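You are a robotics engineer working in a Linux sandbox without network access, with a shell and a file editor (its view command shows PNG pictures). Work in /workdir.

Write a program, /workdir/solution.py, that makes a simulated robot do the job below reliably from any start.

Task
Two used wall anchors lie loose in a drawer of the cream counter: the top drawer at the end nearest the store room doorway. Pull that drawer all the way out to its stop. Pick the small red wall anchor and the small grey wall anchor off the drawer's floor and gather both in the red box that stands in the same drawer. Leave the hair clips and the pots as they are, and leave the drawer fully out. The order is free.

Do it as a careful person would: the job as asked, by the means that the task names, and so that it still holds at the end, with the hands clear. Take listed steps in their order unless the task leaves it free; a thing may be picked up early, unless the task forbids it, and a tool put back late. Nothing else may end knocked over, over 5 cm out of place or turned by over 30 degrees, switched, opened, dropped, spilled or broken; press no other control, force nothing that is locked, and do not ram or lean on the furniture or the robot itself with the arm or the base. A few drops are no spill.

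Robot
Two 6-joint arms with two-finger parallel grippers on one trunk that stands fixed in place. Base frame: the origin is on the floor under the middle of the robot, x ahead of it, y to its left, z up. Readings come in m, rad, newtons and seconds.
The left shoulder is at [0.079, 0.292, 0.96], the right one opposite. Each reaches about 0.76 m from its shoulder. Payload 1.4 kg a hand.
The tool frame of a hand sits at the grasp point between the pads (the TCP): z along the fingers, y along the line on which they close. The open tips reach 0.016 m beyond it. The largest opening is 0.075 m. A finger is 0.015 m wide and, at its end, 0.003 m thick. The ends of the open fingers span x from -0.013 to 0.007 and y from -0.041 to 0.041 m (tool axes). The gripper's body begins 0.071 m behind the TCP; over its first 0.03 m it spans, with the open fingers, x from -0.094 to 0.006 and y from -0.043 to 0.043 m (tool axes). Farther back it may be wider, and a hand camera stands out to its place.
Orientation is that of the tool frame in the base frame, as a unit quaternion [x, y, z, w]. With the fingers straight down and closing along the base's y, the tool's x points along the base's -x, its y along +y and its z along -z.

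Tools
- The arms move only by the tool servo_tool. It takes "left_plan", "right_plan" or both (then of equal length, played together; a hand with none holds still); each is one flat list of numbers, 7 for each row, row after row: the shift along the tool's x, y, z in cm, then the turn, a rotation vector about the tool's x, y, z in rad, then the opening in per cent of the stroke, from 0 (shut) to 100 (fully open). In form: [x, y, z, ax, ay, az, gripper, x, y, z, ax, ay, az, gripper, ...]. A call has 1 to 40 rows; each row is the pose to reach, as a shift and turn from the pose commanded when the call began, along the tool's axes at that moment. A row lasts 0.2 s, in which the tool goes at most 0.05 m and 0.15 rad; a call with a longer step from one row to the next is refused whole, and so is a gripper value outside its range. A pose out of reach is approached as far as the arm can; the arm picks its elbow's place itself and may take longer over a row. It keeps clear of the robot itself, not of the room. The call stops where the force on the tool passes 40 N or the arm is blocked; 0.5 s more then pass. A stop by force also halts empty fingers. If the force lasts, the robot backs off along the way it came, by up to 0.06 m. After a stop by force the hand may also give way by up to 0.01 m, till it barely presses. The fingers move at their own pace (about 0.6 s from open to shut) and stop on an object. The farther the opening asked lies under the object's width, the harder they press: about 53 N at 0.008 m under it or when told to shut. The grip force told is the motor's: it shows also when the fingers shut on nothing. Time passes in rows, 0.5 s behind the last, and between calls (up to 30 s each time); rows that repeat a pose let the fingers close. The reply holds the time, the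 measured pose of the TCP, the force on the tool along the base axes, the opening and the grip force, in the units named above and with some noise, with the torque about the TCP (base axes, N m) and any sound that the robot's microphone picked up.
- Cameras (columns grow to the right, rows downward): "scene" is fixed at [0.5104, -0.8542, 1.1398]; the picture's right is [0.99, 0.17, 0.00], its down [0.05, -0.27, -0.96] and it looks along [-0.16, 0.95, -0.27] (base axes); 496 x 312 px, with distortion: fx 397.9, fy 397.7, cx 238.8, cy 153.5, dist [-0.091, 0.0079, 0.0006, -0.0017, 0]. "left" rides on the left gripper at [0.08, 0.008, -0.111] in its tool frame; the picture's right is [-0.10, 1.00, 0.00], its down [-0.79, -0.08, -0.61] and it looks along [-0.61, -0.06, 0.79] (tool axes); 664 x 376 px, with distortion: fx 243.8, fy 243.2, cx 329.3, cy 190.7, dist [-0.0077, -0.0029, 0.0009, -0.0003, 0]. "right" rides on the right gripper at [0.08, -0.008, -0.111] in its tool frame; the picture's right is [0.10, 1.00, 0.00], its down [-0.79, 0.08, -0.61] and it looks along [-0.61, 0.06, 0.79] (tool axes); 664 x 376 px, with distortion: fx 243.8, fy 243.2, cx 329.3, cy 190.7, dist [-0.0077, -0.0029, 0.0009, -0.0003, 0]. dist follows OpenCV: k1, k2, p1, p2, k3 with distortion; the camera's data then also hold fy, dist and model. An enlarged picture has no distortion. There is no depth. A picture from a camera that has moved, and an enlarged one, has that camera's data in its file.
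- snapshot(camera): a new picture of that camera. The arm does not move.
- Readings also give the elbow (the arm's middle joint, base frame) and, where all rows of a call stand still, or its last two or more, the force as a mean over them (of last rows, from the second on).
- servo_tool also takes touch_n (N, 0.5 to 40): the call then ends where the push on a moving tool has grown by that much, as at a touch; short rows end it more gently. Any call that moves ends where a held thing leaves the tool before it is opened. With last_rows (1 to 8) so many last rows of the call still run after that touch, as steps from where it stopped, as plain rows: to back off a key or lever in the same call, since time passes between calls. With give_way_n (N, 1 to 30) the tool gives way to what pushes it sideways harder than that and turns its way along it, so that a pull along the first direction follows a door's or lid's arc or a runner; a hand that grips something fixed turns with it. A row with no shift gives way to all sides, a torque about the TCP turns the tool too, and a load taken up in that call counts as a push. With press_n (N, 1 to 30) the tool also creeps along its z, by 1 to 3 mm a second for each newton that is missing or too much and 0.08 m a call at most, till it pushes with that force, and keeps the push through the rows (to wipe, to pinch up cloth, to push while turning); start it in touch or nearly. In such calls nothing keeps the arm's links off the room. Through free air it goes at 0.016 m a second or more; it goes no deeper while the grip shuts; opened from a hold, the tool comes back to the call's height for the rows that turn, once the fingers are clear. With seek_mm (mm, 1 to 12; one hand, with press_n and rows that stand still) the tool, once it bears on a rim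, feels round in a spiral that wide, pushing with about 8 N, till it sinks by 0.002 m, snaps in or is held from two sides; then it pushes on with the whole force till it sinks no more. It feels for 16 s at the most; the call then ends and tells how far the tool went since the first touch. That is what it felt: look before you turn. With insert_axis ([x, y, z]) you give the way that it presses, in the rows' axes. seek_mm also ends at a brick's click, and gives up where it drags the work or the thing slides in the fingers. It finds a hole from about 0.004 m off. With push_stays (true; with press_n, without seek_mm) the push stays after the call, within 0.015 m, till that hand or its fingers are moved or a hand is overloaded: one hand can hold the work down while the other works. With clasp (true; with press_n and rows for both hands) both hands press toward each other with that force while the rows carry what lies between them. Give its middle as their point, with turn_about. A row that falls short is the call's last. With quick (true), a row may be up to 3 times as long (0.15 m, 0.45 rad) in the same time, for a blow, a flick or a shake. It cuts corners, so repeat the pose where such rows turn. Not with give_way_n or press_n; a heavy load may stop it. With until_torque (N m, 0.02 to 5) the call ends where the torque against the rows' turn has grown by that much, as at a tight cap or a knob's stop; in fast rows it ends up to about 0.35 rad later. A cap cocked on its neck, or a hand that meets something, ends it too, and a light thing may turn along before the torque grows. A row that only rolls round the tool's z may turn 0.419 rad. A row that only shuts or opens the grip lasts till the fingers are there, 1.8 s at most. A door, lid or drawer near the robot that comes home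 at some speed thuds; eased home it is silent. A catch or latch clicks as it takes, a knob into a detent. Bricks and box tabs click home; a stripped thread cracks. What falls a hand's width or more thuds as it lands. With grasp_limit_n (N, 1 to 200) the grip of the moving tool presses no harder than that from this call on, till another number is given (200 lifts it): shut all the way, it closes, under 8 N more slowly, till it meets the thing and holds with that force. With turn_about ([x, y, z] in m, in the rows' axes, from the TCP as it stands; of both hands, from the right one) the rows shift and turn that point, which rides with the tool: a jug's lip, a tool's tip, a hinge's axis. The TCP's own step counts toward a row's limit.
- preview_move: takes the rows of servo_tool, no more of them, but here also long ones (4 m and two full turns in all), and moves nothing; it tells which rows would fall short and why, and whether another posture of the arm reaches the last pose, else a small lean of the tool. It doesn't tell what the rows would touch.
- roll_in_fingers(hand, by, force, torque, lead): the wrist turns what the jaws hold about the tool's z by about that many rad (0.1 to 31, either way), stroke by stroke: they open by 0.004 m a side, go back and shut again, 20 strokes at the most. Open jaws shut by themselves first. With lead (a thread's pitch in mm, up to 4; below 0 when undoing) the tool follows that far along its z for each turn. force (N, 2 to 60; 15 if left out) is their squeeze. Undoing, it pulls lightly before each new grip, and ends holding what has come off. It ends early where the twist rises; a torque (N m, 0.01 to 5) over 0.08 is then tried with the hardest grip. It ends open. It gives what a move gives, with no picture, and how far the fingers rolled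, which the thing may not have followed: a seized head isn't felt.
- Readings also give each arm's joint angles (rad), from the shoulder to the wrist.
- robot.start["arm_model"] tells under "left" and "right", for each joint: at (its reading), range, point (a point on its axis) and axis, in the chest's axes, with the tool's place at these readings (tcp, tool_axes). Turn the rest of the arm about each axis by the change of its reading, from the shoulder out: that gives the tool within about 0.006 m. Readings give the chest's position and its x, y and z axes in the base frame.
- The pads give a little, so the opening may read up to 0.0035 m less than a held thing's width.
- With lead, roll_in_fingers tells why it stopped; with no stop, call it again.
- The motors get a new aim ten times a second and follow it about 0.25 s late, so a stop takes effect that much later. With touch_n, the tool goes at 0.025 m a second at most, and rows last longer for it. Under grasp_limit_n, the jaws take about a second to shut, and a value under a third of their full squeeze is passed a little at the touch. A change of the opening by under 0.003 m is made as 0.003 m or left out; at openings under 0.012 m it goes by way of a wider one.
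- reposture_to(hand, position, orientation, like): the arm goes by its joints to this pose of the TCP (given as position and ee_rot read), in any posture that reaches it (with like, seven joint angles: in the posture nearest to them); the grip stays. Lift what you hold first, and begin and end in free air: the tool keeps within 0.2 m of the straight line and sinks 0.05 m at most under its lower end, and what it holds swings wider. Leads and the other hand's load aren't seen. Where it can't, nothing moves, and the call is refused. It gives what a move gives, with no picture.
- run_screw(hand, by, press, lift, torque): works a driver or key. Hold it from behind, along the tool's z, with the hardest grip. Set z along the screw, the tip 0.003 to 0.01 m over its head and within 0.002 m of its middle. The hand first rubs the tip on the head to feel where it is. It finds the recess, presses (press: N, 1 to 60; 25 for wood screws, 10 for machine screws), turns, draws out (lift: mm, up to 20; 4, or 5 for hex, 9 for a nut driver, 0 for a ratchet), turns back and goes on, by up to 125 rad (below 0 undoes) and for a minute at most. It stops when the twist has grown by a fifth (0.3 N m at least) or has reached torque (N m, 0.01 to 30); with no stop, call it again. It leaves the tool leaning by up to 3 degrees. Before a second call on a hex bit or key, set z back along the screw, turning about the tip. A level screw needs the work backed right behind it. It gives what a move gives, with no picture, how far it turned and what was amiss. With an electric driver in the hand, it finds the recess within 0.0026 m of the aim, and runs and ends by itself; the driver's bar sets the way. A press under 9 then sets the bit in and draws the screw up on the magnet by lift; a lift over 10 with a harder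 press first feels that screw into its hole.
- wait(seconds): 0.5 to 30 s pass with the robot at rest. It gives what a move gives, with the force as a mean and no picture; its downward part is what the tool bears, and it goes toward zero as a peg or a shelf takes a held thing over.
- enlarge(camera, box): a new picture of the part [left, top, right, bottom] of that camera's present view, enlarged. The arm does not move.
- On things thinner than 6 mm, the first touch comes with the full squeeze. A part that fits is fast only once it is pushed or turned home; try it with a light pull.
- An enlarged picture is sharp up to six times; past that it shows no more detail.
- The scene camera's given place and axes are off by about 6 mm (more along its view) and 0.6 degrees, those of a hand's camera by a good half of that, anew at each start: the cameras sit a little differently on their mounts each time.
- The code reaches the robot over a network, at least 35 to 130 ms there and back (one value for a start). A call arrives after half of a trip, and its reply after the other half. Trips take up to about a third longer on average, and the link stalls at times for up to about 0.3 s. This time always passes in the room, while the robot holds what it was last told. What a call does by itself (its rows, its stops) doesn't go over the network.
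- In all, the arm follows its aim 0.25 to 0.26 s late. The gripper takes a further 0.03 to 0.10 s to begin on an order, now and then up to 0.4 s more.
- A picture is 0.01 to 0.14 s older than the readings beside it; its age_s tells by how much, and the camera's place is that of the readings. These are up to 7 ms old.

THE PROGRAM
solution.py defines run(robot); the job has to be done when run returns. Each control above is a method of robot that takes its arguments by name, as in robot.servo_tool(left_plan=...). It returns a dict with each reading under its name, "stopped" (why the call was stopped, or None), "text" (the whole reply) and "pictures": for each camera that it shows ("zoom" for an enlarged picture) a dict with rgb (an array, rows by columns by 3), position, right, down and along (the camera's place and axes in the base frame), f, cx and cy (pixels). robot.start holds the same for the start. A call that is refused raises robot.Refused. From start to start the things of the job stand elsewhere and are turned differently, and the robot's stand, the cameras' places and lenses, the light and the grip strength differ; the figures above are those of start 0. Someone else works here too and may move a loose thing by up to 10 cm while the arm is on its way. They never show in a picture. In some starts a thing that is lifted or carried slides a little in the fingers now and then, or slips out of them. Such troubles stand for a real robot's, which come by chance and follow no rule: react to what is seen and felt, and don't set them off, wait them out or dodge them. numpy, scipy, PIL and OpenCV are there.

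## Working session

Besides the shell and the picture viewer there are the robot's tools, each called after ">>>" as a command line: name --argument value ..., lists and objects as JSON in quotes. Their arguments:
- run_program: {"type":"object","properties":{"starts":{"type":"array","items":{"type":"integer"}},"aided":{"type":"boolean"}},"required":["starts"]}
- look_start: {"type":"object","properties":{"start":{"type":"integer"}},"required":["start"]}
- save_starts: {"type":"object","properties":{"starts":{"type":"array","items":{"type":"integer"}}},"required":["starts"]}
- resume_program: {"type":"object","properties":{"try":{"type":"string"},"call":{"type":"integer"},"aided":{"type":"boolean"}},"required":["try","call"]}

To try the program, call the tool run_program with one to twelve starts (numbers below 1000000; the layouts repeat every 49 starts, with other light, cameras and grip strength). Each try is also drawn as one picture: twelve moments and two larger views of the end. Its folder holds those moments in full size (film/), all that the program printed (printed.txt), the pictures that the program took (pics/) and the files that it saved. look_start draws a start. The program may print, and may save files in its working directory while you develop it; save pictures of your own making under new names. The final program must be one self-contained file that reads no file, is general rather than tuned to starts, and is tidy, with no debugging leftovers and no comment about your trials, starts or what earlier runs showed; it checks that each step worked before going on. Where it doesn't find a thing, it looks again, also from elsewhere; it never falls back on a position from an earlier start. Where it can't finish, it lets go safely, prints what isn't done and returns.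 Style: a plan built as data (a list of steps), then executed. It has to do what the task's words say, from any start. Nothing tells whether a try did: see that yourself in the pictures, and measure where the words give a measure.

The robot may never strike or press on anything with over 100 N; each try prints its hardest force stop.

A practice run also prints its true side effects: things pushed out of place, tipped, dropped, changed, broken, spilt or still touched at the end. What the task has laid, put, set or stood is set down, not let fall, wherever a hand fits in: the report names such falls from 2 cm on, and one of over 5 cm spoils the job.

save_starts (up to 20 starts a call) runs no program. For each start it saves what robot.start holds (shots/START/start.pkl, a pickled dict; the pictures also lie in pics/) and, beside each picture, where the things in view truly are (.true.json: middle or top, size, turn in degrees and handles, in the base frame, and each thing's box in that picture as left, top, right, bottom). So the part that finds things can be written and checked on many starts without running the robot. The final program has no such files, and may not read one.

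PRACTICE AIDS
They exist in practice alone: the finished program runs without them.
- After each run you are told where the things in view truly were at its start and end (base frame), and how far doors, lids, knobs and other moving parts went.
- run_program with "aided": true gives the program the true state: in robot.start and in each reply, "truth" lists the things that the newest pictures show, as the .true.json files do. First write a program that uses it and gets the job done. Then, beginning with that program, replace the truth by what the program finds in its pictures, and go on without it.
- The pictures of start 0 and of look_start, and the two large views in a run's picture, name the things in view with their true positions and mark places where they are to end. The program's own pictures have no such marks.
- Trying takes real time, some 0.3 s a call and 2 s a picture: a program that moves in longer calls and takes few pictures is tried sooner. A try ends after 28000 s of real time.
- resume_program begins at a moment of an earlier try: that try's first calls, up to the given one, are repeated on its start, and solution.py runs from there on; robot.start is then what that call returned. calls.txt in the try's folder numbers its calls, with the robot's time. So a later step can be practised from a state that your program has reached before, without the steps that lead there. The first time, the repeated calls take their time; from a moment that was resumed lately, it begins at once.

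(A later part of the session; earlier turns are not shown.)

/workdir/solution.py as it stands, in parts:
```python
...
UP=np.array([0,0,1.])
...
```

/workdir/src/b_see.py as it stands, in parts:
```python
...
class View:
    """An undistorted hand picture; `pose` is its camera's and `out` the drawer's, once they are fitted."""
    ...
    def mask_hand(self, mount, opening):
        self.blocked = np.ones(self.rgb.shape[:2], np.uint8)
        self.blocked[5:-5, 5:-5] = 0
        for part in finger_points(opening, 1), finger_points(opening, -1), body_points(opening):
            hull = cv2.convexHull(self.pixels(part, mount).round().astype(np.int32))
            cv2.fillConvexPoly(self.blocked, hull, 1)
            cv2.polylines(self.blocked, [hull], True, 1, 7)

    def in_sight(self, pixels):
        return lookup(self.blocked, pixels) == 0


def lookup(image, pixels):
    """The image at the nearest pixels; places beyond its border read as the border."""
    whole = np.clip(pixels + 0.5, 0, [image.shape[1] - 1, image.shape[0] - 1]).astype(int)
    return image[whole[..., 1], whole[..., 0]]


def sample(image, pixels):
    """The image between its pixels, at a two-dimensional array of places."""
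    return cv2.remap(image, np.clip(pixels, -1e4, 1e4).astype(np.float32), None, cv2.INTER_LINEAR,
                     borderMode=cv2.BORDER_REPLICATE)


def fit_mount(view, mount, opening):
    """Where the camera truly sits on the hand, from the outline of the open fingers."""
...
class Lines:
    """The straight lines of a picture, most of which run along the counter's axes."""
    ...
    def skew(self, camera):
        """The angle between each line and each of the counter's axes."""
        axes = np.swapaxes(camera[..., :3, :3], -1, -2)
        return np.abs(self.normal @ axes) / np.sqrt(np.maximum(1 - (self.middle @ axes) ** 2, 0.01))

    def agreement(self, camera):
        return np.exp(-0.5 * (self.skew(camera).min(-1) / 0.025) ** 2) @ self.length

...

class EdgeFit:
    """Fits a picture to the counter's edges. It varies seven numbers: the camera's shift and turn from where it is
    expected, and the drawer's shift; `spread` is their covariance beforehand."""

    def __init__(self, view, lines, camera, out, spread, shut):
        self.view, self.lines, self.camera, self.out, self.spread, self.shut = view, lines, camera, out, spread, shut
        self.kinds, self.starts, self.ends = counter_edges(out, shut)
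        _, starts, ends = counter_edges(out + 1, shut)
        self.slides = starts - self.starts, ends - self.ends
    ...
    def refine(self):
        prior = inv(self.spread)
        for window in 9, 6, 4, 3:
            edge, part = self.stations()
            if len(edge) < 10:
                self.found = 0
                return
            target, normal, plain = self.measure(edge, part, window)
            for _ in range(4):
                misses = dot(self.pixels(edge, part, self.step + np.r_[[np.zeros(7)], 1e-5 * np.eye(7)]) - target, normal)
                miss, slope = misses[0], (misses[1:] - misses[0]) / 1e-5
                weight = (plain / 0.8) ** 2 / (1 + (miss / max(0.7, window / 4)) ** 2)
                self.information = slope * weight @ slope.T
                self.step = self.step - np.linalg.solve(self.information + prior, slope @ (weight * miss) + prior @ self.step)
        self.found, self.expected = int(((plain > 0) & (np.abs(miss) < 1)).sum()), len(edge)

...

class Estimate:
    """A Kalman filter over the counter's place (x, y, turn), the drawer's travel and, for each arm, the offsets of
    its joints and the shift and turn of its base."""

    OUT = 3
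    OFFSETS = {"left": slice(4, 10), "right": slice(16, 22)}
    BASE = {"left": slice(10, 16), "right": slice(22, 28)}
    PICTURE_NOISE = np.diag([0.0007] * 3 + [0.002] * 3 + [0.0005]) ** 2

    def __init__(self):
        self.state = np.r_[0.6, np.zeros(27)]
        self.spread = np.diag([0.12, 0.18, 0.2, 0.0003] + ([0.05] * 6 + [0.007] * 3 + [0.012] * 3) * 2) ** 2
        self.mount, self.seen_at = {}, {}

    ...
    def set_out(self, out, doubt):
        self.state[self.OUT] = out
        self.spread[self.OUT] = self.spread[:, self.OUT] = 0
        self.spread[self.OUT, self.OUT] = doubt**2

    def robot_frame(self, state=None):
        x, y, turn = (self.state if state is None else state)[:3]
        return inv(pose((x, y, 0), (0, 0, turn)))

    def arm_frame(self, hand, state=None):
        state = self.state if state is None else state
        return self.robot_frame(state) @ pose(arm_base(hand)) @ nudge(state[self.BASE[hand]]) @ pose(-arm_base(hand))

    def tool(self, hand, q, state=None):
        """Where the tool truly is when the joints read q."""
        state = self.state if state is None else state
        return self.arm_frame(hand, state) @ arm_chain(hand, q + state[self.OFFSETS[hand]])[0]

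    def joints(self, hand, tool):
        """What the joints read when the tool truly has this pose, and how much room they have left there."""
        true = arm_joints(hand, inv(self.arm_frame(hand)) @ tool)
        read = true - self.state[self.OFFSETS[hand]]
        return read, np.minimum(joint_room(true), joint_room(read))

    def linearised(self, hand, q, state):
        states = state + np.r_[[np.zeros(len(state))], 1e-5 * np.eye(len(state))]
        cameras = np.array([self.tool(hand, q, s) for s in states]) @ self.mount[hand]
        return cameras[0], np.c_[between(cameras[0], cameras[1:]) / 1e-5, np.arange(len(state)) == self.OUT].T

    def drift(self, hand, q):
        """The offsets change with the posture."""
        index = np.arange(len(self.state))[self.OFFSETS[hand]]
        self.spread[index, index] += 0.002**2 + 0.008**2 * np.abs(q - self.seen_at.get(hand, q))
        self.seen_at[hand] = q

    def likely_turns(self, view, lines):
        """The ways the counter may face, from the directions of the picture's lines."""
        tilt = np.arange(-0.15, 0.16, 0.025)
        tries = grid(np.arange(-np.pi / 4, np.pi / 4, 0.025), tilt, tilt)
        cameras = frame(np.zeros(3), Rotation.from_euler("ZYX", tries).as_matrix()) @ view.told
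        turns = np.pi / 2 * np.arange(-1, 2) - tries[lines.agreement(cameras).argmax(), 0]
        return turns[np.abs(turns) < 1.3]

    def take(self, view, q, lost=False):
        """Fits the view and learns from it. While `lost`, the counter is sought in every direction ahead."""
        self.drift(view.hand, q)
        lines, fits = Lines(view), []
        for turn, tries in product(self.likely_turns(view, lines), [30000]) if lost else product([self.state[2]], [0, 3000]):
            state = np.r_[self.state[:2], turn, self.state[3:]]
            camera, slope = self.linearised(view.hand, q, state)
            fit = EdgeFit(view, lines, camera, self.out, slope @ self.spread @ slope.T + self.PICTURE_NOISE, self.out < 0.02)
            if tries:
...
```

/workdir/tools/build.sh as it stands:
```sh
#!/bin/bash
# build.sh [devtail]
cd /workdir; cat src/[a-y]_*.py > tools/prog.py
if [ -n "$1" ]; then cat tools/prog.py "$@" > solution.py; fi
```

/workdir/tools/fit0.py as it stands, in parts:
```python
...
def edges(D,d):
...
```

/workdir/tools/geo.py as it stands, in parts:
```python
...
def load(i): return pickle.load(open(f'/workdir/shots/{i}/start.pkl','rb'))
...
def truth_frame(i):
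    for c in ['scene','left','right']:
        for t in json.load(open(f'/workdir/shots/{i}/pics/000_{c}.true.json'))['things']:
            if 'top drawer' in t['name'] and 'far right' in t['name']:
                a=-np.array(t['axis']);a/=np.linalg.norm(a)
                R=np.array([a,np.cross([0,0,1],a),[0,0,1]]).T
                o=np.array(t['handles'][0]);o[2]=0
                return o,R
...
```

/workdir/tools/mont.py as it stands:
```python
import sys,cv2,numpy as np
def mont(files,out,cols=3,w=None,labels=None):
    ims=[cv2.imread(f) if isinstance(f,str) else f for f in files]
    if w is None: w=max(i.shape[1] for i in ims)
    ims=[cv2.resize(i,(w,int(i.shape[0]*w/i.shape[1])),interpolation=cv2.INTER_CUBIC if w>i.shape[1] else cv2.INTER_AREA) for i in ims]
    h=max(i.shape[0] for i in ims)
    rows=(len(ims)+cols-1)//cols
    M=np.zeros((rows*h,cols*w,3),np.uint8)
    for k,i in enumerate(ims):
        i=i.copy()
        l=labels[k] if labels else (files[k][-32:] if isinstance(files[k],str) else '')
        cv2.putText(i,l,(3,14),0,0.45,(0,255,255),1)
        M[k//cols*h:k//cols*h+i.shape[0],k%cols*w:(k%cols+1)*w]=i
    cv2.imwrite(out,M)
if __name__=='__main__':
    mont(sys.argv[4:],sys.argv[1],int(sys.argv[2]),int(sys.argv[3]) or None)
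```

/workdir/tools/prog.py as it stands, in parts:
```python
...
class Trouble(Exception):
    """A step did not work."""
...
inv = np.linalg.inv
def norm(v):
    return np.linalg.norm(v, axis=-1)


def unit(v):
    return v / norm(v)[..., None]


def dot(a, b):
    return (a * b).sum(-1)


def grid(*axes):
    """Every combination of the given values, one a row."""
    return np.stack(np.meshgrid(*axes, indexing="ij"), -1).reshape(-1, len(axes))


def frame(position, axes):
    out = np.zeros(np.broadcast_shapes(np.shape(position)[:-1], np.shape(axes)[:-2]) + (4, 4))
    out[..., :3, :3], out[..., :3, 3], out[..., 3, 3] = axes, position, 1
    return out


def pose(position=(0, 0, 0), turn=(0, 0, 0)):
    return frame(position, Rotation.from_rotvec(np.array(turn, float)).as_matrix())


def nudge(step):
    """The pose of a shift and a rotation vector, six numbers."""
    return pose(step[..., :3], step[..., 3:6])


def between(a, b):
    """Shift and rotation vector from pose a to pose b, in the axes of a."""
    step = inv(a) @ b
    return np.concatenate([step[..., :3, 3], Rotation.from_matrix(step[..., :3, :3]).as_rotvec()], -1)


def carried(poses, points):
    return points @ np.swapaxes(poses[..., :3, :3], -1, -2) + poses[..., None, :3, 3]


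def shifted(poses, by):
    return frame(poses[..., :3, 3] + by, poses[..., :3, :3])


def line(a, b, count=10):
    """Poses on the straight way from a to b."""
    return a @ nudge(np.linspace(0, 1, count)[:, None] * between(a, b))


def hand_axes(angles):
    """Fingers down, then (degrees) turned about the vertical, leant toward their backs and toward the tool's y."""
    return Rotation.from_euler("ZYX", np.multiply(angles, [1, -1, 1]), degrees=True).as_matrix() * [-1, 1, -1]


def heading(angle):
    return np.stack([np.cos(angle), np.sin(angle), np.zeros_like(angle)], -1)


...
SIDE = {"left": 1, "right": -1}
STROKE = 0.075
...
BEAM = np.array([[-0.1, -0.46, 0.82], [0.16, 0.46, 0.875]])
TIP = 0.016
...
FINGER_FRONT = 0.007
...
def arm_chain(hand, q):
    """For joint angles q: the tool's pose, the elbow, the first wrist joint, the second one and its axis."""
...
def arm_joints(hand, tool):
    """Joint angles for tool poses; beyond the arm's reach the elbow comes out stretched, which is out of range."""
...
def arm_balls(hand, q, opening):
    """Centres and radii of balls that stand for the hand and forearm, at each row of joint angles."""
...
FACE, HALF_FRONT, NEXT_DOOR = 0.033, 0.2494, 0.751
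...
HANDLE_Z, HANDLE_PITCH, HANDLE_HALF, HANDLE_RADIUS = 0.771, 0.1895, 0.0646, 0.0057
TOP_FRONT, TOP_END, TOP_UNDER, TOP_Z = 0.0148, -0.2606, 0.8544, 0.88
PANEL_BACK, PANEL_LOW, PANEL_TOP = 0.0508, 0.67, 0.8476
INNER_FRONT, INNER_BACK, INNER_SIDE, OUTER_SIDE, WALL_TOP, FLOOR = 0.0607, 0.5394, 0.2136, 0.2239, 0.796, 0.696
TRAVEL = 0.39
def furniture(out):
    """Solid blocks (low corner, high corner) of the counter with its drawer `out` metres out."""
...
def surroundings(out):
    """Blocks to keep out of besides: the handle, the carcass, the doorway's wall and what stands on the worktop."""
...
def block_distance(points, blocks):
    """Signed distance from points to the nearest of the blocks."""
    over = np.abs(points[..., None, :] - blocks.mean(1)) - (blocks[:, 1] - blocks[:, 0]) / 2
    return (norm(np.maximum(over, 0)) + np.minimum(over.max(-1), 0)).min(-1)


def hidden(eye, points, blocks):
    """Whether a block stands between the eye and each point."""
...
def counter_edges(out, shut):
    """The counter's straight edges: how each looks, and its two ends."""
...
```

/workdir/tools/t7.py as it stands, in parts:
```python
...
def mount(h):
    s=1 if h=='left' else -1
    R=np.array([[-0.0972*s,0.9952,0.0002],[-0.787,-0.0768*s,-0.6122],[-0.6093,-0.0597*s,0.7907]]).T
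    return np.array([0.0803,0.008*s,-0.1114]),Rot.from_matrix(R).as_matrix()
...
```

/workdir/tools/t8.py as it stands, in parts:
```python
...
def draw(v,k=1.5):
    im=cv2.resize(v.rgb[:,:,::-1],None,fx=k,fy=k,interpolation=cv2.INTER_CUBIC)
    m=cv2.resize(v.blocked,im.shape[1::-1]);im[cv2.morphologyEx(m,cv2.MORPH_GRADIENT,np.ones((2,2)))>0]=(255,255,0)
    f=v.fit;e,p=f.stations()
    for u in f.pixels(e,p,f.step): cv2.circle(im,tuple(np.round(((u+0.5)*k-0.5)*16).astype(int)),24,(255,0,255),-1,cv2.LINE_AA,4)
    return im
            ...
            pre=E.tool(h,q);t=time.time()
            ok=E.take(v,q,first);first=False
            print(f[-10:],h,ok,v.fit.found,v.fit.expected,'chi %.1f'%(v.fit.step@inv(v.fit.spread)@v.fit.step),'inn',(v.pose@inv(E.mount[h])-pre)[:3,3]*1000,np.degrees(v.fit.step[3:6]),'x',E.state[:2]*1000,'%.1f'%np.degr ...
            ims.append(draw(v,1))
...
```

```bash
cd /workdir; python3 - <<'E'
s=open('src/b_see.py').read()
a=s.index("class EdgeFit:");b=s.index("class Estimate:")
new='''Fit = namedtuple("Fit", "step information found expected surprise")


class EdgeFit:
    """Fits a picture to the counter's edges. A step is seven numbers: the camera's shift and turn from where it is
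    expected, and the drawer's shift; `spread` is their covariance beforehand."""

    def __init__(self, view, lines, camera, out, spread):
        self.view, self.lines, self.camera, self.out, self.spread = view, lines, camera, out, spread
        self.shut = out < 0.02
        self.kinds, self.starts, self.ends = counter_edges(out, self.shut)
        _, starts, ends = counter_edges(out + 1, self.shut)
        self.slides = starts - self.starts, ends - self.ends
        self.random = np.random.default_rng(0)

    def places(self, edge, part, step):
        share = part[:, None]
        slide = self.slides[0][edge] * (1 - share) + self.slides[1][edge] * share
        return self.starts[edge] * (1 - share) + self.ends[edge] * share + slide * step[..., 6, None, None]

    def pixels(self, edge, part, step):
        return self.view.pixels(self.places(edge, part, step), self.camera @ nudge(step))

    def unhidden(self, edge, part, step):
        blocks = furniture(self.out + step[6])[:1 if self.shut else None]
        return ~hidden((self.camera @ nudge(step))[:3, 3], self.places(edge, part, step), blocks)

    def search_turn(self):
        """The step after which the picture's lines run along the counter's axes, and the spread that is left."""
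        spread = self.spread[3:6, 3:6]
        whiten = inv(np.linalg.cholesky(spread))
        tries = self.random.multivariate_normal(np.zeros(3), 1.5 * spread, 4000)
        merit = self.lines.agreement(self.camera @ pose(turn=tries)) - 10 * norm(tries @ whiten.T) ** 2
        turn = least_squares(
            lambda w: np.r_[self.lines.skew(self.camera @ pose(turn=w)).min(-1) * self.lines.length, 0.4 * whiten @ w],
            tries[merit.argmax()], loss="cauchy", f_scale=0.4).x
        gain = self.spread[:, 3:6] @ inv(spread + 0.004**2 * np.eye(3))
        return gain @ turn, self.spread - gain @ self.spread[3:6]

    def search_place(self, step, spread):
        """The few most likely steps around this one after which the counter's edges lie on the picture's lines."""
        counts = np.ceil(norm(self.ends - self.starts) / np.where(self.kinds == "bar", 0.012, 0.03)).astype(int)
        edge = np.repeat(np.arange(len(counts)), counts)
        part = np.concatenate([(np.arange(n) + 0.5) / n for n in counts])
        keep = self.unhidden(edge, part, step)
        edge, part = edge[keep], part[keep]
        axis = np.abs(self.ends - self.starts).argmax(1)[edge]
        nearness = np.dstack(self.lines.nearness(self.camera @ nudge(step))) - 0.2
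        nearness[self.view.blocked > 0] = 0
        weight = inv(spread)

        def merit(steps):
            near = lookup(nearness, self.pixels(edge, part, steps))[:, np.arange(len(edge)), axis]
            return near.sum(1) - 0.5 * dot((steps - step) @ weight, steps - step)

        batches = 30 if np.trace(spread) > 0.05**2 else 3
        tries = self.random.multivariate_normal(step, 1.5 * spread, (batches, 1000))
        best = tries.reshape(-1, 7)[np.argsort(np.concatenate([merit(batch) for batch in tries]))[-4 * batches:]]
        for size in 0.012, 0.006, 0.003:
            jitter = self.random.multivariate_normal(np.zeros(7), inv(weight + np.eye(7) / size**2), (len(best), 60))
            best = np.array([tries[merit(tries).argmax()] for tries in best[:, None] + jitter * (np.arange(60) > 0)[:, None]])
        chosen = []
        for candidate in best[np.argsort(-merit(best))]:
            if all(norm(candidate - other) > 0.008 for other in chosen):
                chosen.append(candidate)
        return chosen[:3]

    def stations(self, step):
        """Places on the edges in sight, about ten pixels apart."""
        shape = len(self.kinds), 300
        edge, part = np.repeat(np.arange(shape[0]), shape[1]), np.tile(np.linspace(0, 1, shape[1]), shape[0])
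        pixels = self.pixels(edge, part, step)
        seen = (self.view.in_sight(pixels) & self.unhidden(edge, part, step)).reshape(shape)
        run = np.cumsum(norm(np.diff(pixels.reshape(*shape, 2), axis=1)) * seen[:, 1:] * seen[:, :-1], axis=1)
        chosen = np.pad(np.diff((run + 6) // 10) > 0, ((0, 0), (2, 0))).ravel()
        return edge[chosen], part[chosen]

    def measure(self, edge, part, step, window):
        """Where each edge crosses the normal through its station, and how plain it is there."""
        kind, at = self.kinds[edge], self.pixels(edge, part, step)
        along = unit(self.pixels(edge, part + 1e-3, step) - at)
        normal = along[:, ::-1] * [-1, 1]
        depth = carried(inv(self.camera @ nudge(step)), self.places(edge, part, step))[:, 2]
        radius = (kind == "bar") * HANDLE_RADIUS * self.view.lens[0, 0] / np.maximum(depth, 0.05)
        reach = int(window + radius.max() + 4)
        offsets = np.arange(-reach, reach + 0.1, 0.5)
        across = at[:, None] + offsets[:, None] * normal[:, None]
        profile = np.mean([sample(self.view.tones, across + k * along[:, None]) for k in range(-4, 5, 2)], 0)
        slope = 2 * gaussian_filter1d(profile, 1.6, axis=1, order=1)
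        response = np.select([kind[:, None] == k for k in ("gap", "wood", "soft")],
                             [12 * gaussian_filter1d(profile[..., 0], 2, axis=1, order=2), 2 * np.abs(slope[..., 1]),
                              np.abs(slope[..., 0])], norm(slope * [1, 1.5, 1.5]))
        for k in np.flatnonzero(radius):
            response[k] = np.sqrt(np.interp(offsets + radius[k], offsets, response[k])
                                  * np.interp(offsets - radius[k], offsets, response[k]))
        left, middle, right, offsets = response[:, :-2], response[:, 1:-1], response[:, 2:], offsets[1:-1]
        peaks = middle * (middle >= left) * (middle >= right) * self.view.in_sight(across[:, 1:-1])
        peaks *= np.exp(-(offsets / window) ** 2) * (np.abs(offsets) <= window)
        best = np.arange(len(edge)), peaks.argmax(1)
        offset = offsets[best[1]] + 0.25 * (left - right)[best] / np.minimum((left - 2 * middle + right)[best], -1e-9)
        plain = (peaks[best] > 0.012) * np.clip(middle[best] / 0.05, 0, 1) / (1 + np.isin(kind, ("soft", "bar")))
        return at + np.clip(offset, -window, window)[:, None] * normal, normal, plain

    def refine(self, step):
        prior, probes = inv(self.spread), np.r_[[np.zeros(7)], 1e-5 * np.eye(7)]
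        for window in 7, 5, 4, 3:
            edge, part = self.stations(step)
            if len(edge) < 10:
                return Fit(step, None, 0, 0, 0)
            target, normal, plain = self.measure(edge, part, step, window)
            for _ in range(4):
                misses = dot(self.pixels(edge, part, step + probes) - target, normal)
                miss, slope = misses[0], (misses[1:] - misses[0]) / 1e-5
                weight = (plain / 0.8) ** 2 / (1 + (miss / max(0.7, window / 4)) ** 2)
                information = slope * weight @ slope.T
                step = step - np.linalg.solve(information + prior, slope @ (weight * miss) + prior @ step)
        return Fit(step, information, int(((plain > 0) & (np.abs(miss) < 1)).sum()), len(edge), step @ prior @ step)

    def fits(self):
        steps = self.search_place(*self.search_turn())
        if np.trace(self.spread) < 0.05**2:
            steps += [np.zeros(7)] + self.search_place(np.zeros(7), self.spread)
        return [self.refine(step) for step in steps]


'''
s=s[:a]+new+s[b:]
a=s.index("    def take(self");b=s.index("        for _ in range(4):\n            camera, slope")
s=s[:a]+'''    def take(self, view, q):
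        """Fits the view and learns from it; tells whether it fitted. At first the counter is sought all over."""
        self.drift(view.hand, q)
        view.pose, view.out = self.tool(view.hand, q) @ self.mount[view.hand], self.out
        lines, fits = Lines(view), []
        for turn in [self.state[2]] if self.located else self.likely_turns(view, lines):
            state = np.r_[self.state[:2], turn, self.state[3:]]
            camera, slope = self.linearised(view.hand, q, state)
            fitter = EdgeFit(view, lines, camera, self.out, slope @ self.spread @ slope.T + self.PICTURE_NOISE)
            fits += [(fit, camera, state) for fit in fitter.fits()]
        fit, camera, state = max(fits, key=lambda f: 1.5 * f[0].found - 0.5 * f[0].expected - 2 * f[0].surprise)
        view.fit, view.fitter = fit, EdgeFit(view, lines, camera, self.out, fitter.spread)  # DEV
        least, share = (25, 0.6) if self.located else (100, 0.8)
        if fit.found < max(least, share * fit.expected) or fit.surprise > 50:
            return False
        view.pose, view.out = camera @ nudge(fit.step), self.out + fit.step[6]
        noise, self.state, self.located = inv(fit.information + np.eye(7)) + self.PICTURE_NOISE, state, True
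'''+s[b:]
s=s.replace("self.mount, self.seen_at = {}, {}","self.mount, self.seen_at, self.located = {}, {}, False")
open('src/b_see.py','w').write(s)
s=open('tools/t8.py').read()
s=s.replace("E.take(v,q,first)","E.take(v,q)").replace("(v.fit.step@inv(v.fit.spread)@v.fit.step)","v.fit.surprise").replace("f=v.fit;e,p=f.stations()","f=v.fitter;e,p=f.stations(v.fit.step)").replace("f.pixels(e,p,f.step)","f.pixels(e,p,v.fit.step)")
open('tools/t8.py','w').write(s)
E
tools/build.sh; python3 tools/t8.py 4 20 | cut -c1-170
cat > tools/t9.py <<'E'
import sys;sys.path.insert(0,'tools')
from t8 import *
from geo import load,truth_frame
from multiprocessing import Pool
cv2.setNumThreads(1)
def one(a):
    i,h=a;s=load(i);o,A=truth_frame(i)
    E=Estimate();v=View(h,s['pictures'][h]);T=frame(s[h+'_position'],Rotation.from_quat(s[h+'_ee_rot']).as_matrix());w=s[h+'_grip_width']
    g=inv(T)@v.told;E.mount[h]=fit_mount(v,g,w);v.mask_hand(E.mount[h],w);ok=E.take(v,arm_joints(h,T))
    c=(inv(v.fitter.camera@nudge(v.fit.step))) ; hb=(v.told@c)[:3,3]
    return i,h,ok,v.fit.found,v.fit.expected,round(v.fit.surprise,1),((v.told@c)@[0,0,0.771,1])[:3]*1000-(o+[0,0,0.771])*1000,(E.mount[h]-g)[:3,3]*1000
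if __name__=='__main__':
    R=Pool(2).map(one,[(i,h) for i in range(49) for h in SIDE])
    for r in R:
        if not r[2] or norm(r[6])>70 or r[3]<0.88*r[4]: print(*r)
    print(sum(r[2] for r in R),len(R));M=np.array([r[7] for r in R]);print(M.mean(0),M.std(0),np.abs(M).max(0))
E
OMP_NUM_THREADS=1 OPENBLAS_NUM_THREADS=1 python3 tools/t9.py
```

```text
4 right mount [ 5.8  0.  -2.8] [[0.527, 0.173, 0.771]] [-0.71, -0.71, 0.0]
4 left mount [-1.3 -1.2  1. ] [[0.527, 0.173, 0.771]] [-0.71, -0.71, 0.0]
rep003.pkl left True 138 168 chi 3.5 inn [134.8 -19.   -3.2] [2.  1.1 4.2] x [526.3 185.2] 49.0 out 0.0000 0.0 [ 0.3  0.7  0.3  2.2  2.5 -1.6] 8.0s
rep004.pkl right True 167 167 chi 3.4 inn [  9.9 -20.7  -2.3] [ 1.8  5.  -5.4] x [520.5 169.8] 45.2 out 0.0000 0.0 [ 0.3  0.   0.5  1.8  0.3 -3.1] 0.9s
rep007.pkl left True 151 179 chi 6.6 inn [ 1.8 -7.3  0.3] [ 0.5 -0.7 -0.1] x [519.2 175.9] 45.2 out -0.0000 0.0 [ 0.6 -0.7 -0.4  3.6  1.4 -5.1] 1.0s
rep009.pkl left True 162 199 chi 4.8 inn [-0.5 -1.9 -0.1] [ 0.4 -0.3  0. ] x [517.8 178.3] 45.4 out -0.0000 0.0 [ 0.5 -0.8 -0.7  4.6  1.5 -4.9] 1.2s
rep011.pkl left True 134 192 chi 1.2 inn [-0.6 -0.6 -0.6] [ 0.1  0.  -0. ] x [517.5 178.7] 45.4 out 0.0000 0.0 [ 0.5 -0.8 -0.7  4.8  1.6 -4.8] 1.1s
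rep013.pkl left True 135 188 chi 0.7 inn [-0.3 -0.   0.2] [ 0.   0.1 -0.2] x [517.5 178.9] 45.4 out 0.0001 -0.0 [ 0.5 -0.9 -0.7  4.8  1.7 -4.7] 1.1s
rep019.pkl left True 272 292 chi 8.4 inn [ 2.5 -3.5 -1.6] [-0.8  0.   0.1] x [516.6 180.6] 45.5 out 0.2915 0.2926 [ 0.3 -0.3 -0.1  3.6  2.3 -4.8] 1.5s
rep028.pkl left True 216 236 chi 4.6 inn [ 1.4 -1.2 -0.3] [-0.3  0.1 -0.2] x [516.7 180.4] 45.4 out 0.3033 0.3047 [ 0.2  0.  -0.   3.4  2.4 -4.8] 1.1s
rep030.pkl left True 155 197 chi 5.3 inn [-2.6 -1.1 -0.1] [-0.2 -0.3 -0.1] x [517.4 180. ] 45.4 out 0.3045 0.3047 [ 0.4  0.3 -0.3  3.4  2.2 -4.9] 1.5s
rep032.pkl left True 170 178 chi 3.1 inn [-0.8 -1.   0.2] [-0.1  0.1 -0.1] x [517.3 180. ] 45.4 out 0.3052 0.3047 [ 0.5  0.4 -0.4  3.3  2.2 -4.6] 1.2s
20 right mount [-2.8 -1.5 -2. ] [[0.527, 0.11, 0.771]] [-0.71, 0.71, 0.0]
20 left mount [-2. -1.  3.] [[0.527, 0.11, 0.771]] [-0.71, 0.71, 0.0]
rep003.pkl left True 190 194 chi 1.2 inn [  87.  -271.4    6.3] [-2.5 -0.1 -0.7] x [539.8 112.9] -43.9 out 0.0000 0.0 [ 0.1 -0.5 -0.6 -1.4  0.4  0. ] 7.9s
rep004.pkl right False 79 132 chi 3.3 inn [-0.  0.  0.] [-0.3  4.2 -2.7] x [539.8 112.9] -43.9 out 0.0000 0.0 [-0. -0. -0. -0. -0. -0.] 0.7s
rep007.pkl left True 148 161 chi 1.8 inn [-7.   1.7  1.4] [-0.6 -0.4 -0.1] x [540.8 105.3] -45.1 out -0.0000 0.0 [-0.   0.1 -0.1 -2.5 -0.4 -1. ] 1.3s
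rep009.pkl left True 127 177 chi 0.9 inn [-1.  -1.1  0.3] [-0.  0. -0.] x [541.4 106.1] -45.0 out -0.0001 0.0 [-0.1  0.1  0.2 -2.8 -0.3 -0.9] 1.1s
rep011.pkl left False 105 176 chi 2.3 inn [0. 0. 0.] [ 0.1  0.2 -0.1] x [541.4 106.1] -45.0 out -0.0001 0.0 [-0.1  0.1  0.2 -2.8 -0.3 -0.9] 1.1s
rep013.pkl left True 142 193 chi 5.1 inn [ 1.   1.1 -2. ] [-0.3  0.1 -0.1] x [542.4 105.7] -45.0 out -0.0000 0.0 [-0.1  0.5 -0.2 -2.9 -0.  -0.8] 1.2s
rep019.pkl left True 292 316 chi 4.4 inn [ 2.7 -2.7 -0.4] [-0.3 -0.3 -0.1] x [540.  105.7] -45.5 out 0.3056 0.3047 [ 0.   0.1  0.1 -2.9 -0.6 -1.3] 1.5s
rep028.pkl left True 210 231 chi 2.2 inn [ 1.3 -0.7 -0.8] [-0.2 -0.3  0.2] x [539.4 106.5] -45.5 out 0.3055 0.3048 [ 0.1  0.1  0.3 -3.1 -0.7 -1.5] 1.1s
rep030.pkl left True 314 330 chi 1.3 inn [0.1 1.1 0.3] [ 0.   0.1 -0.2] x [539.  106.8] -45.5 out 0.3053 0.3047 [-0.1  0.2  0.3 -3.1 -0.7 -1.6] 1.2s
rep032.pkl left True 213 225 chi 1.1 inn [-0.5  0.6  0.3] [0.2 0.1 0.1] x [538.2 105.8] -45.6 out 0.3053 0.3047 [ 0.   0.2  0.4 -3.  -0.6 -1.6] 1.1s
0 right True 140 164 0.7 [-11.4  32.3   8.4] [ 0.3 -1.7 -2.5]
1 right True 109 126 0.8 [16.9 -6.3 14.6] [ 2. -5. -1.]
4 left False 29 34 0.0 [  83.6 -140.2    0.6] [-1.3 -1.2  1. ]
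9 right True 138 165 0.1 [ 0.1 -5.8 -1.1] [-3.3  3.3 -2.3]
12 right True 108 130 1.3 [ 8.7 -7.4 -5. ] [-0.5 -2.  -2. ]
14 right True 119 141 0.7 [ 7.5  2.6 11.4] [ 2.5  1.5 -2. ]
20 right False 75 120 0.6 [ -2.3 -34.6 -14.6] [-2.8 -1.5 -2. ]
44 right True 112 128 1.5 [ 21.6 -15.3  26.6] [-2.3  1.3  6. ]
46 right True 132 157 0.5 [ 5.5 18.5  7.7] [ 2.8 -0.3 -5.8]
96 98
[ 0.1  0.4 -0.1] [3.  2.3 3.5] [ 8.3  6.  10.3]
```

```bash
cd /workdir; cat > tools/t10.py <<'E'
import sys;sys.path.insert(0,'tools')
from t8 import *
ims=[]
for s in [15,2,4,20]:
    E=Estimate();given={};n=0
    fs=sorted(glob.glob(f'runs/006_start{s}/rep*.pkl'))
    for f in fs:
        tag,r,cmd=pickle.load(open(f,'rb'))
        if 'left_position' in r: last=r
        tt=[t for t in r['truth'] if 'far right top drawer' in t['name']]
        for h,p in r.get('pictures',{}).items():
            if h!='left': continue
            v=View(h,p);T=frame(last[h+'_position'],Rotation.from_quat(last[h+'_ee_rot']).as_matrix());w=last[h+'_grip_width']
            if tag=='start':
                given[h]=inv(T)@v.told;E.mount[h]=fit_mount(v,given[h],w);continue
            if tt and tt[0]['now']>0.05 and abs(tt[0]['now']-E.out)>0.012: E.set_out(tt[0]['now']+0.003,0.008)
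            if E.located and E.out<0.02: continue
            v.mask_hand(E.mount[h],w);q=arm_joints(h,v.told@inv(given[h]))
            E.take(v,q)
            if f==fs[-4] or f==fs[-2] and s!=20 and 0:
                X=grid(np.arange(0.06,0.54,0.001)-v.out,np.arange(-0.215,0.215,0.001),[0.7]).reshape(480,430,3)
                u=v.pixels(X);rgb=sample(v.rgb,u);t=sample(v.tones,u)
                ok=v.in_sight(u)&~hidden(v.pose[:3,3],X,furniture(v.out))
                med=np.median(t[ok],0);print(s,med*100)
                rgb[~ok]//=4
                a=np.clip((t[...,1]-med[1])*300+128,0,255).astype(np.uint8);b=np.clip((t[...,2]-med[2])*300+128,0,255).astype(np.uint8)
                ims+=[rgb[:,:,::-1].copy(),cv2.cvtColor(a*ok,8),cv2.cvtColor(b*ok,8)]
mont(ims,'view/a.png',6,w=330,labels=['']*30)
E
python3 tools/t10.py
```

```text
15 [499.8  40.7  14.1]
2 [494.1  31.1   7.3]
4 [469.5  31.5   9. ]
20 [503.   41.5  14.3]
```

View /workdir/view/a.png

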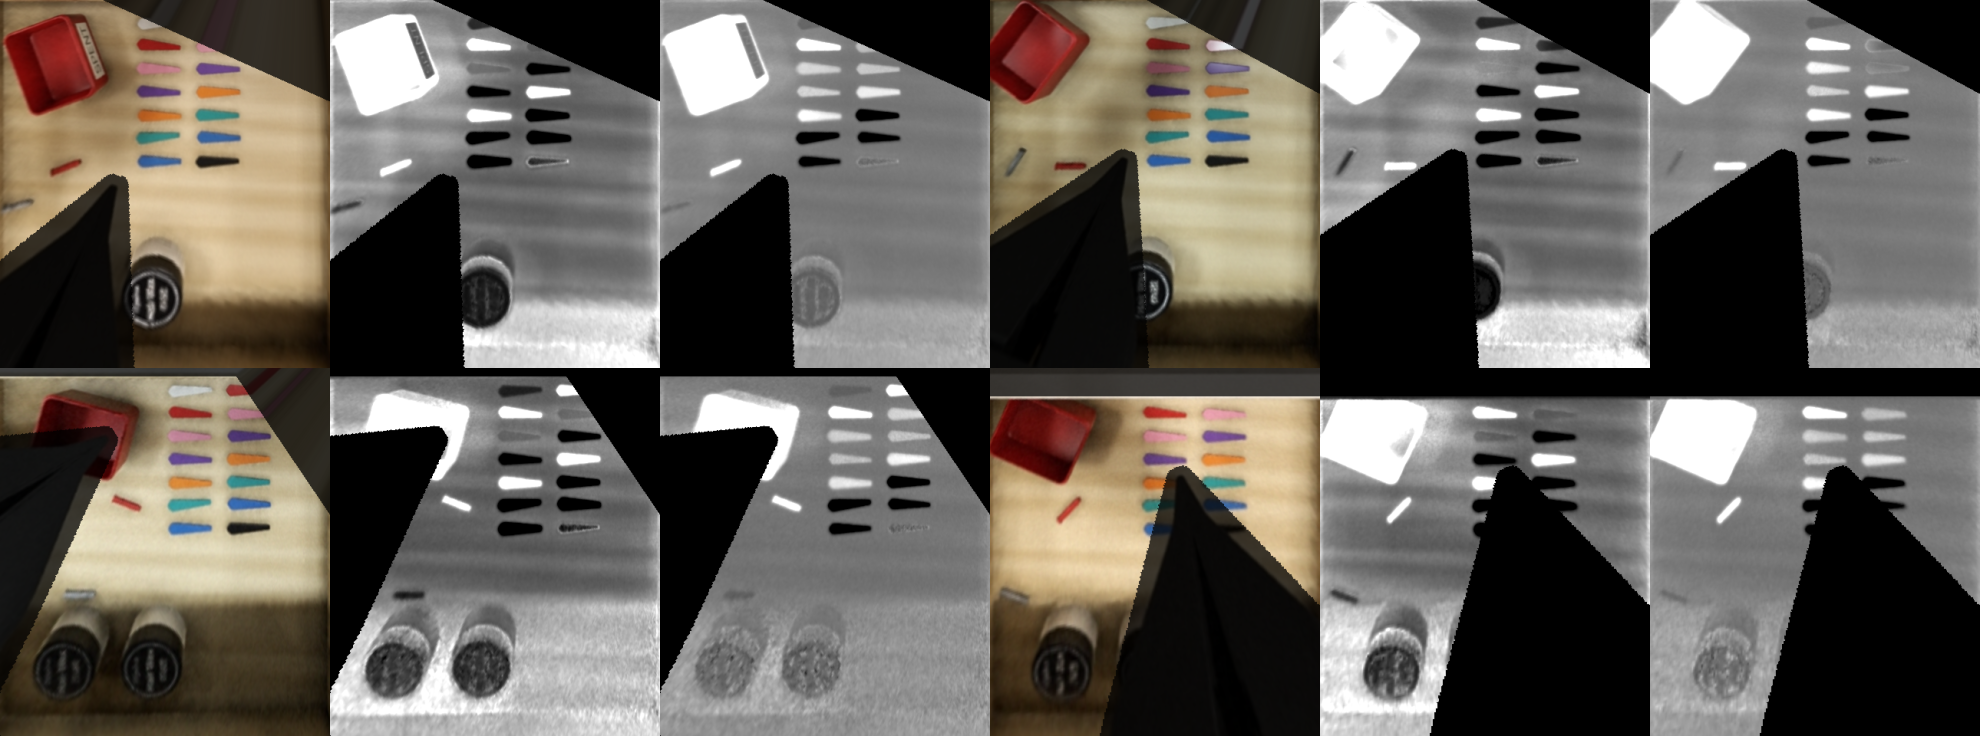

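```bash
cd /workdir; cat > src/c_find.py <<'E'
# ---------------------------------------------------------------------------------------- what lies in the drawer
# These places are in the drawer's frame, which is the counter's moved out with the drawer.

ANCHOR_LENGTH, ANCHOR_RADIUS = 0.038, 0.0043
BOX_HALF, BOX_CORNER, BOX_RIM, BOX_FLOOR = np.array([0.05, 0.04]), 0.011, FLOOR + 0.045, FLOOR + 0.003
POT_RADIUS, POT_TOP = 0.036, FLOOR + 0.04
CELL = 0.001
MAP_X, MAP_Y = np.arange(INNER_FRONT - 0.008, 0.5, CELL), np.arange(-INNER_SIDE - 0.008, INNER_SIDE + 0.008, CELL)
MAP = grid(MAP_X, MAP_Y).reshape(len(MAP_X), len(MAP_Y), 2)
INSIDE = np.clip(MAP, [INNER_FRONT + 0.004, 0.004 - INNER_SIDE], [1, INNER_SIDE - 0.004])
LYING = FLOOR + ANCHOR_RADIUS

Anchor = namedtuple("Anchor", "centre angle whole")


def cells(places):
    """The map's column and row of places."""
    return ((places[..., :2] - MAP[0, 0]) / CELL)[..., ::-1]


def at_height(places, z):
    return np.concatenate([places, np.full_like(places[..., :1], z)], -1)


def grown(mask, radius):
    disc = cv2.getStructuringElement(cv2.MORPH_ELLIPSE, (2 * radius + 1,) * 2)
    return cv2.dilate(mask.astype(np.uint8), disc) > 0


def box_frame(box):
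    return pose((box[0], box[1], 0), (0, 0, box[2]))


def box_outline(box):
    """Points round the box's rim and round its foot."""
    corners = np.repeat([[1, 1], [-1, 1], [-1, -1], [1, -1]], 3, 0) * (BOX_HALF - BOX_CORNER)
    rim = corners + BOX_CORNER * heading(np.pi / 4 * (2 * np.arange(4)[:, None] + np.arange(3)).ravel())[:, :2]
    return carried(box_frame(box), np.r_[at_height(rim, BOX_RIM), at_height(rim, FLOOR)])


def pot_outline(pot):
    rim = pot + POT_RADIUS * heading(np.arange(16) * np.pi / 8)[:, :2]
    return np.r_[at_height(rim, POT_TOP), at_height(rim, FLOOR)]


def anchor_points(anchor):
    along = np.linspace(-1, 1, 7)[:, None] * (ANCHOR_LENGTH / 2 - ANCHOR_RADIUS)
    return at_height(anchor.centre, LYING) + along * heading(anchor.angle)


class FloorMap:
    """A view as seen from straight above, at the height of a lying anchor; `odd` is how it differs from the wood."""

    def __init__(self, view):
        self.eye = view.pose[:3, 3] + [view.out, 0, 0]
        pixels = view.pixels(at_height(MAP - [view.out, 0], LYING))
        self.seen = view.in_sight(pixels) & ~hidden(self.eye, at_height(INSIDE, LYING), furniture(view.out) + [view.out, 0, 0])
        self.tones = cv2.GaussianBlur(sample(view.tones, pixels), (0, 0), 0.8)
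        hue = np.abs(self.tones[..., 2] - 0.12) < 0.2
        usual = np.median(self.tones[self.seen & hue], 0) if (self.seen & hue).any() else np.zeros(3)
        wood = self.seen & (np.abs(self.tones[..., 2] - usual[2]) < 0.22)
        rough = np.where(wood[..., None], self.tones - usual, 0)
        smooth = cv2.medianBlur(np.clip(128 + rough * [50, 200, 200], 0, 255).astype(np.uint8), 41)
        self.odd = self.tones - usual - (smooth - 128.0) / [50, 200, 200]
        self.light = self.tones[..., 0] - usual[0]
        self.red = self.seen & (self.odd[..., 2] > 0.3) & (self.odd[..., 2] > 0.65 * self.odd[..., 1])

    def cast(self, points):
        """Where points of the drawer show in this map."""
        return self.eye + (points - self.eye) * (LYING - self.eye[2]) / (points[..., 2:] - self.eye[2])

    def silhouette(self, outline):
        mask = np.zeros(self.seen.shape, np.uint8)
        cv2.fillConvexPoly(mask, cv2.convexHull((16 * cells(self.cast(outline))).round().astype(np.int32)), 1, shift=4)
        return mask > 0

    def find_box(self):
        """The place and turn of the box whose silhouette covers the large red patch, if enough of it is in sight."""
        patch = ~grown(~self.red, 9)
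        if patch.sum() < 800:
            return None
        bare = self.seen & (np.abs(self.odd[..., 2]) < 0.2) & ~((self.odd[..., 1] < -0.1) & grown(self.red, 8))
        worth = self.red.astype(np.float32) - bare

        def merit(box):
            return worth[self.silhouette(box_outline(box))].sum()

        def climb(box, sizes):
            best = merit(box)
            for size in sizes:
                steps = size * np.r_[np.eye(3), -np.eye(3)] * [1, 1, 20]
                while True:
                    merits = [merit(box + step) for step in steps]
                    if max(merits) <= best:
                        break
                    box, best = box + steps[np.argmax(merits)], max(merits)
            return box

        middle = MAP[patch].mean(0)
        middle += (self.eye[:2] - middle) * (BOX_RIM - FLOOR) / 2 / (self.eye[2] - LYING)
        box = max((climb(np.r_[middle, turn], (0.008, 0.004, 0.002)) for turn in np.arange(6) * np.pi / 6), key=merit)
        box = climb(box, (0.001, 0.0005))
        covered = self.silhouette(box_outline(box))
        shown = (covered & self.seen).sum()
        rim_shown = lookup(self.seen, cells(self.cast(box_outline(box)[:12]))).mean()
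        return box if shown > 0.55 * covered.sum() and rim_shown > 0.5 and merit(box) > 0.65 * shown else None

    def find_pots(self):
        """The middles of the black round lids."""
        scale = (self.eye[2] - LYING) / (self.eye[2] - POT_TOP)
        radius = round(POT_RADIUS * scale / CELL)
        disc = cv2.getStructuringElement(cv2.MORPH_ELLIPSE, (2 * radius + 1,) * 2).astype(np.float32)
        black = self.seen & (self.tones[..., 1] < 0.22) & ((self.light < -0.7) | grown(self.light < -1.0, 3)) & ~self.red
        cover = cv2.filter2D(black.astype(np.float32) + 0.3 * ~self.seen, -1, disc / disc.sum(), borderType=cv2.BORDER_CONSTANT)
        pots = []
        while cover.max() > 0.6:
            place = MAP[np.unravel_index(cover.argmax(), cover.shape)]
            pots.append(self.eye[:2] + (place - self.eye[:2]) / scale)
            cover[norm(MAP - place) < 1.7 * POT_RADIUS * scale] = 0
        return pots

    def find_anchors(self, colour, free):
        """The patches of this colour and of an anchor's size on the part of the floor that is free to see."""
        if colour == "red":
            strength = self.odd[..., 2] * self.red
        else:
            coloured = grown(self.seen & ((self.odd[..., 2] > 0.22) | (self.odd[..., 2] < -0.3)), 3)
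            strength = -self.odd[..., 1] * (self.odd[..., 1] < -0.11) * ~coloured
        count, labels, stats, _ = cv2.connectedComponentsWithStats((free & (strength > 0)).astype(np.uint8))
        anchors = []
        for k in 1 + np.flatnonzero(stats[1:, cv2.CC_STAT_AREA] > 100):
            patch = labels == k
            patch &= strength > 0.4 * np.percentile(strength[patch], 90)
            places = MAP[patch]
            along = np.linalg.eigh(np.cov(places.T))[1][:, 1]
            ends = np.percentile(places @ along, [0.5, 99.5])
            length, centre = np.ptp(ends) + CELL, places.mean(0) + along * (ends.mean() - places.mean(0) @ along)
            width = 3.7 * np.std(places @ [-along[1], along[0]])
            beyond = centre + np.outer([-1, 1], along) * (length / 2 + 0.004)
            whole = lookup(free, cells(beyond)).all()
            self.debug.append((colour, centre, length, width, len(places), whole, np.median(self.odd[patch], 0)))  # DEV
            if 0.03 < length < 0.047 and 0.004 < width < 0.015 and len(places) * CELL**2 > 0.55 * length * width:
                anchors.append(Anchor(centre, np.arctan2(along[1], along[0]), whole))
        return anchors


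class Contents:
    """What the pictures have shown in the drawer so far."""

    def __init__(self):
        self.box, self.pots, self.anchors, self.boxed = None, [], {}, {}
        self.clutter = np.zeros(MAP.shape[:2], bool)
        self.unseen = np.ones(MAP.shape[:2], bool)
        self.fresh = set()

    def update(self, view):
        floor = FloorMap(view)
        view.floor, floor.debug = floor, []  # DEV
        self.fresh = set()
        box = floor.find_box()
        if box is not None:
            self.box = box
            self.fresh.add("box")
        elif self.box is not None:
            shown = floor.silhouette(box_outline(self.box)) & floor.seen
            if shown.sum() > 1500 and floor.red[shown].mean() < 0.4:
                self.box = None
        pots = floor.find_pots()
        self.pots = pots + [old for old in self.pots if not lookup(floor.seen, cells(floor.cast(at_height(old, POT_TOP))))
                            and all(norm(old - pot) > POT_RADIUS for pot in pots)]
        tall = grown(~grown(~floor.red, 11), 12)
        for outline in self.outlines():
            tall |= grown(floor.silhouette(outline), 2)
        free = floor.seen & ~tall
        self.clutter[free] = ((np.abs(floor.odd[..., 2]) > 0.2) | (floor.odd[..., 1] < -0.15) | (floor.odd[..., 0] < -0.8))[free]
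        self.unseen &= grown(~free, 12)
        for colour in COLOURS:
            found, old = floor.find_anchors(colour, free), self.anchors.get(colour)
            if old is not None:
                found = [a for a in found if a.whole or norm(a.centre - old.centre) < 0.015]
            if found:
                self.anchors[colour] = min(found, key=lambda a: (not a.whole, 0 if old is None else norm(a.centre - old.centre)))
                self.fresh.add(colour)
            elif old is not None and lookup(free, cells(anchor_points(old))).all():
                del self.anchors[colour]

    def outlines(self):
        return [pot_outline(pot) for pot in self.pots] + ([] if self.box is None else [box_outline(self.box)])

    def distance(self, spare=None):
        """A function that tells how far points are from the things in the drawer, but for the anchor to spare."""
        low = self.clutter & (INSIDE == MAP).all(-1)
        low = grown(~grown(~low, 1), 1)
        if spare is not None:
            low &= norm(MAP[:, :, None] - anchor_points(spare)[:, :2]).min(-1) > 0.011
        if self.box is not None:
            low &= norm(MAP - self.box[:2]) > BOX_HALF[0]
            for points in self.boxed.values():
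                low |= norm(MAP[:, :, None] - carried(box_frame(self.box), points)[:, :2]).min(-1) < ANCHOR_RADIUS
        apart = cv2.distanceTransform((~low).astype(np.uint8), cv2.DIST_L2, 3) * CELL

        def measure(points):
            def upright(beside, top):
                above = points[..., 2] - top
                return np.hypot(np.maximum(beside, 0), np.maximum(above, 0)) + np.minimum(np.maximum(beside, above), 0)

            gaps = [upright(lookup(apart, cells(points)) + 0.001, LYING + ANCHOR_RADIUS) + 0.001]
            gaps += [upright(norm(points[..., :2] - pot) - POT_RADIUS, POT_TOP) for pot in self.pots]
            if self.box is not None:
                over = np.abs(carried(inv(box_frame(self.box)), points)[..., :2]) - BOX_HALF + BOX_CORNER
                outside = norm(np.maximum(over, 0)) + np.minimum(over.max(-1), 0) - BOX_CORNER
                gaps.append(upright(np.abs(outside + 0.002) - 0.002, BOX_RIM))
            return np.min(gaps, 0)

        return measure


E
cat > src/d_move.py <<'E'
# ------------------------------------------------------------------------------------------- moving and looking

class Hands:
    """Moves the hands to true poses, round what is known to be in the way, and takes their pictures."""

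    def __init__(self, robot):
        self.robot, self.estimate, self.contents = robot, Estimate(), Contents()
        self.reply = robot.wait(seconds=0.5)
        self.aim = {hand: self.reading(hand) for hand in SIDE}
        self.opening = {hand: STROKE for hand in SIDE}
        self.load = {hand: np.zeros((0, 3)) for hand in SIDE}
        self.told_mount, self.last_view, self.parked = {}, {}, set()

    def reading(self, hand):
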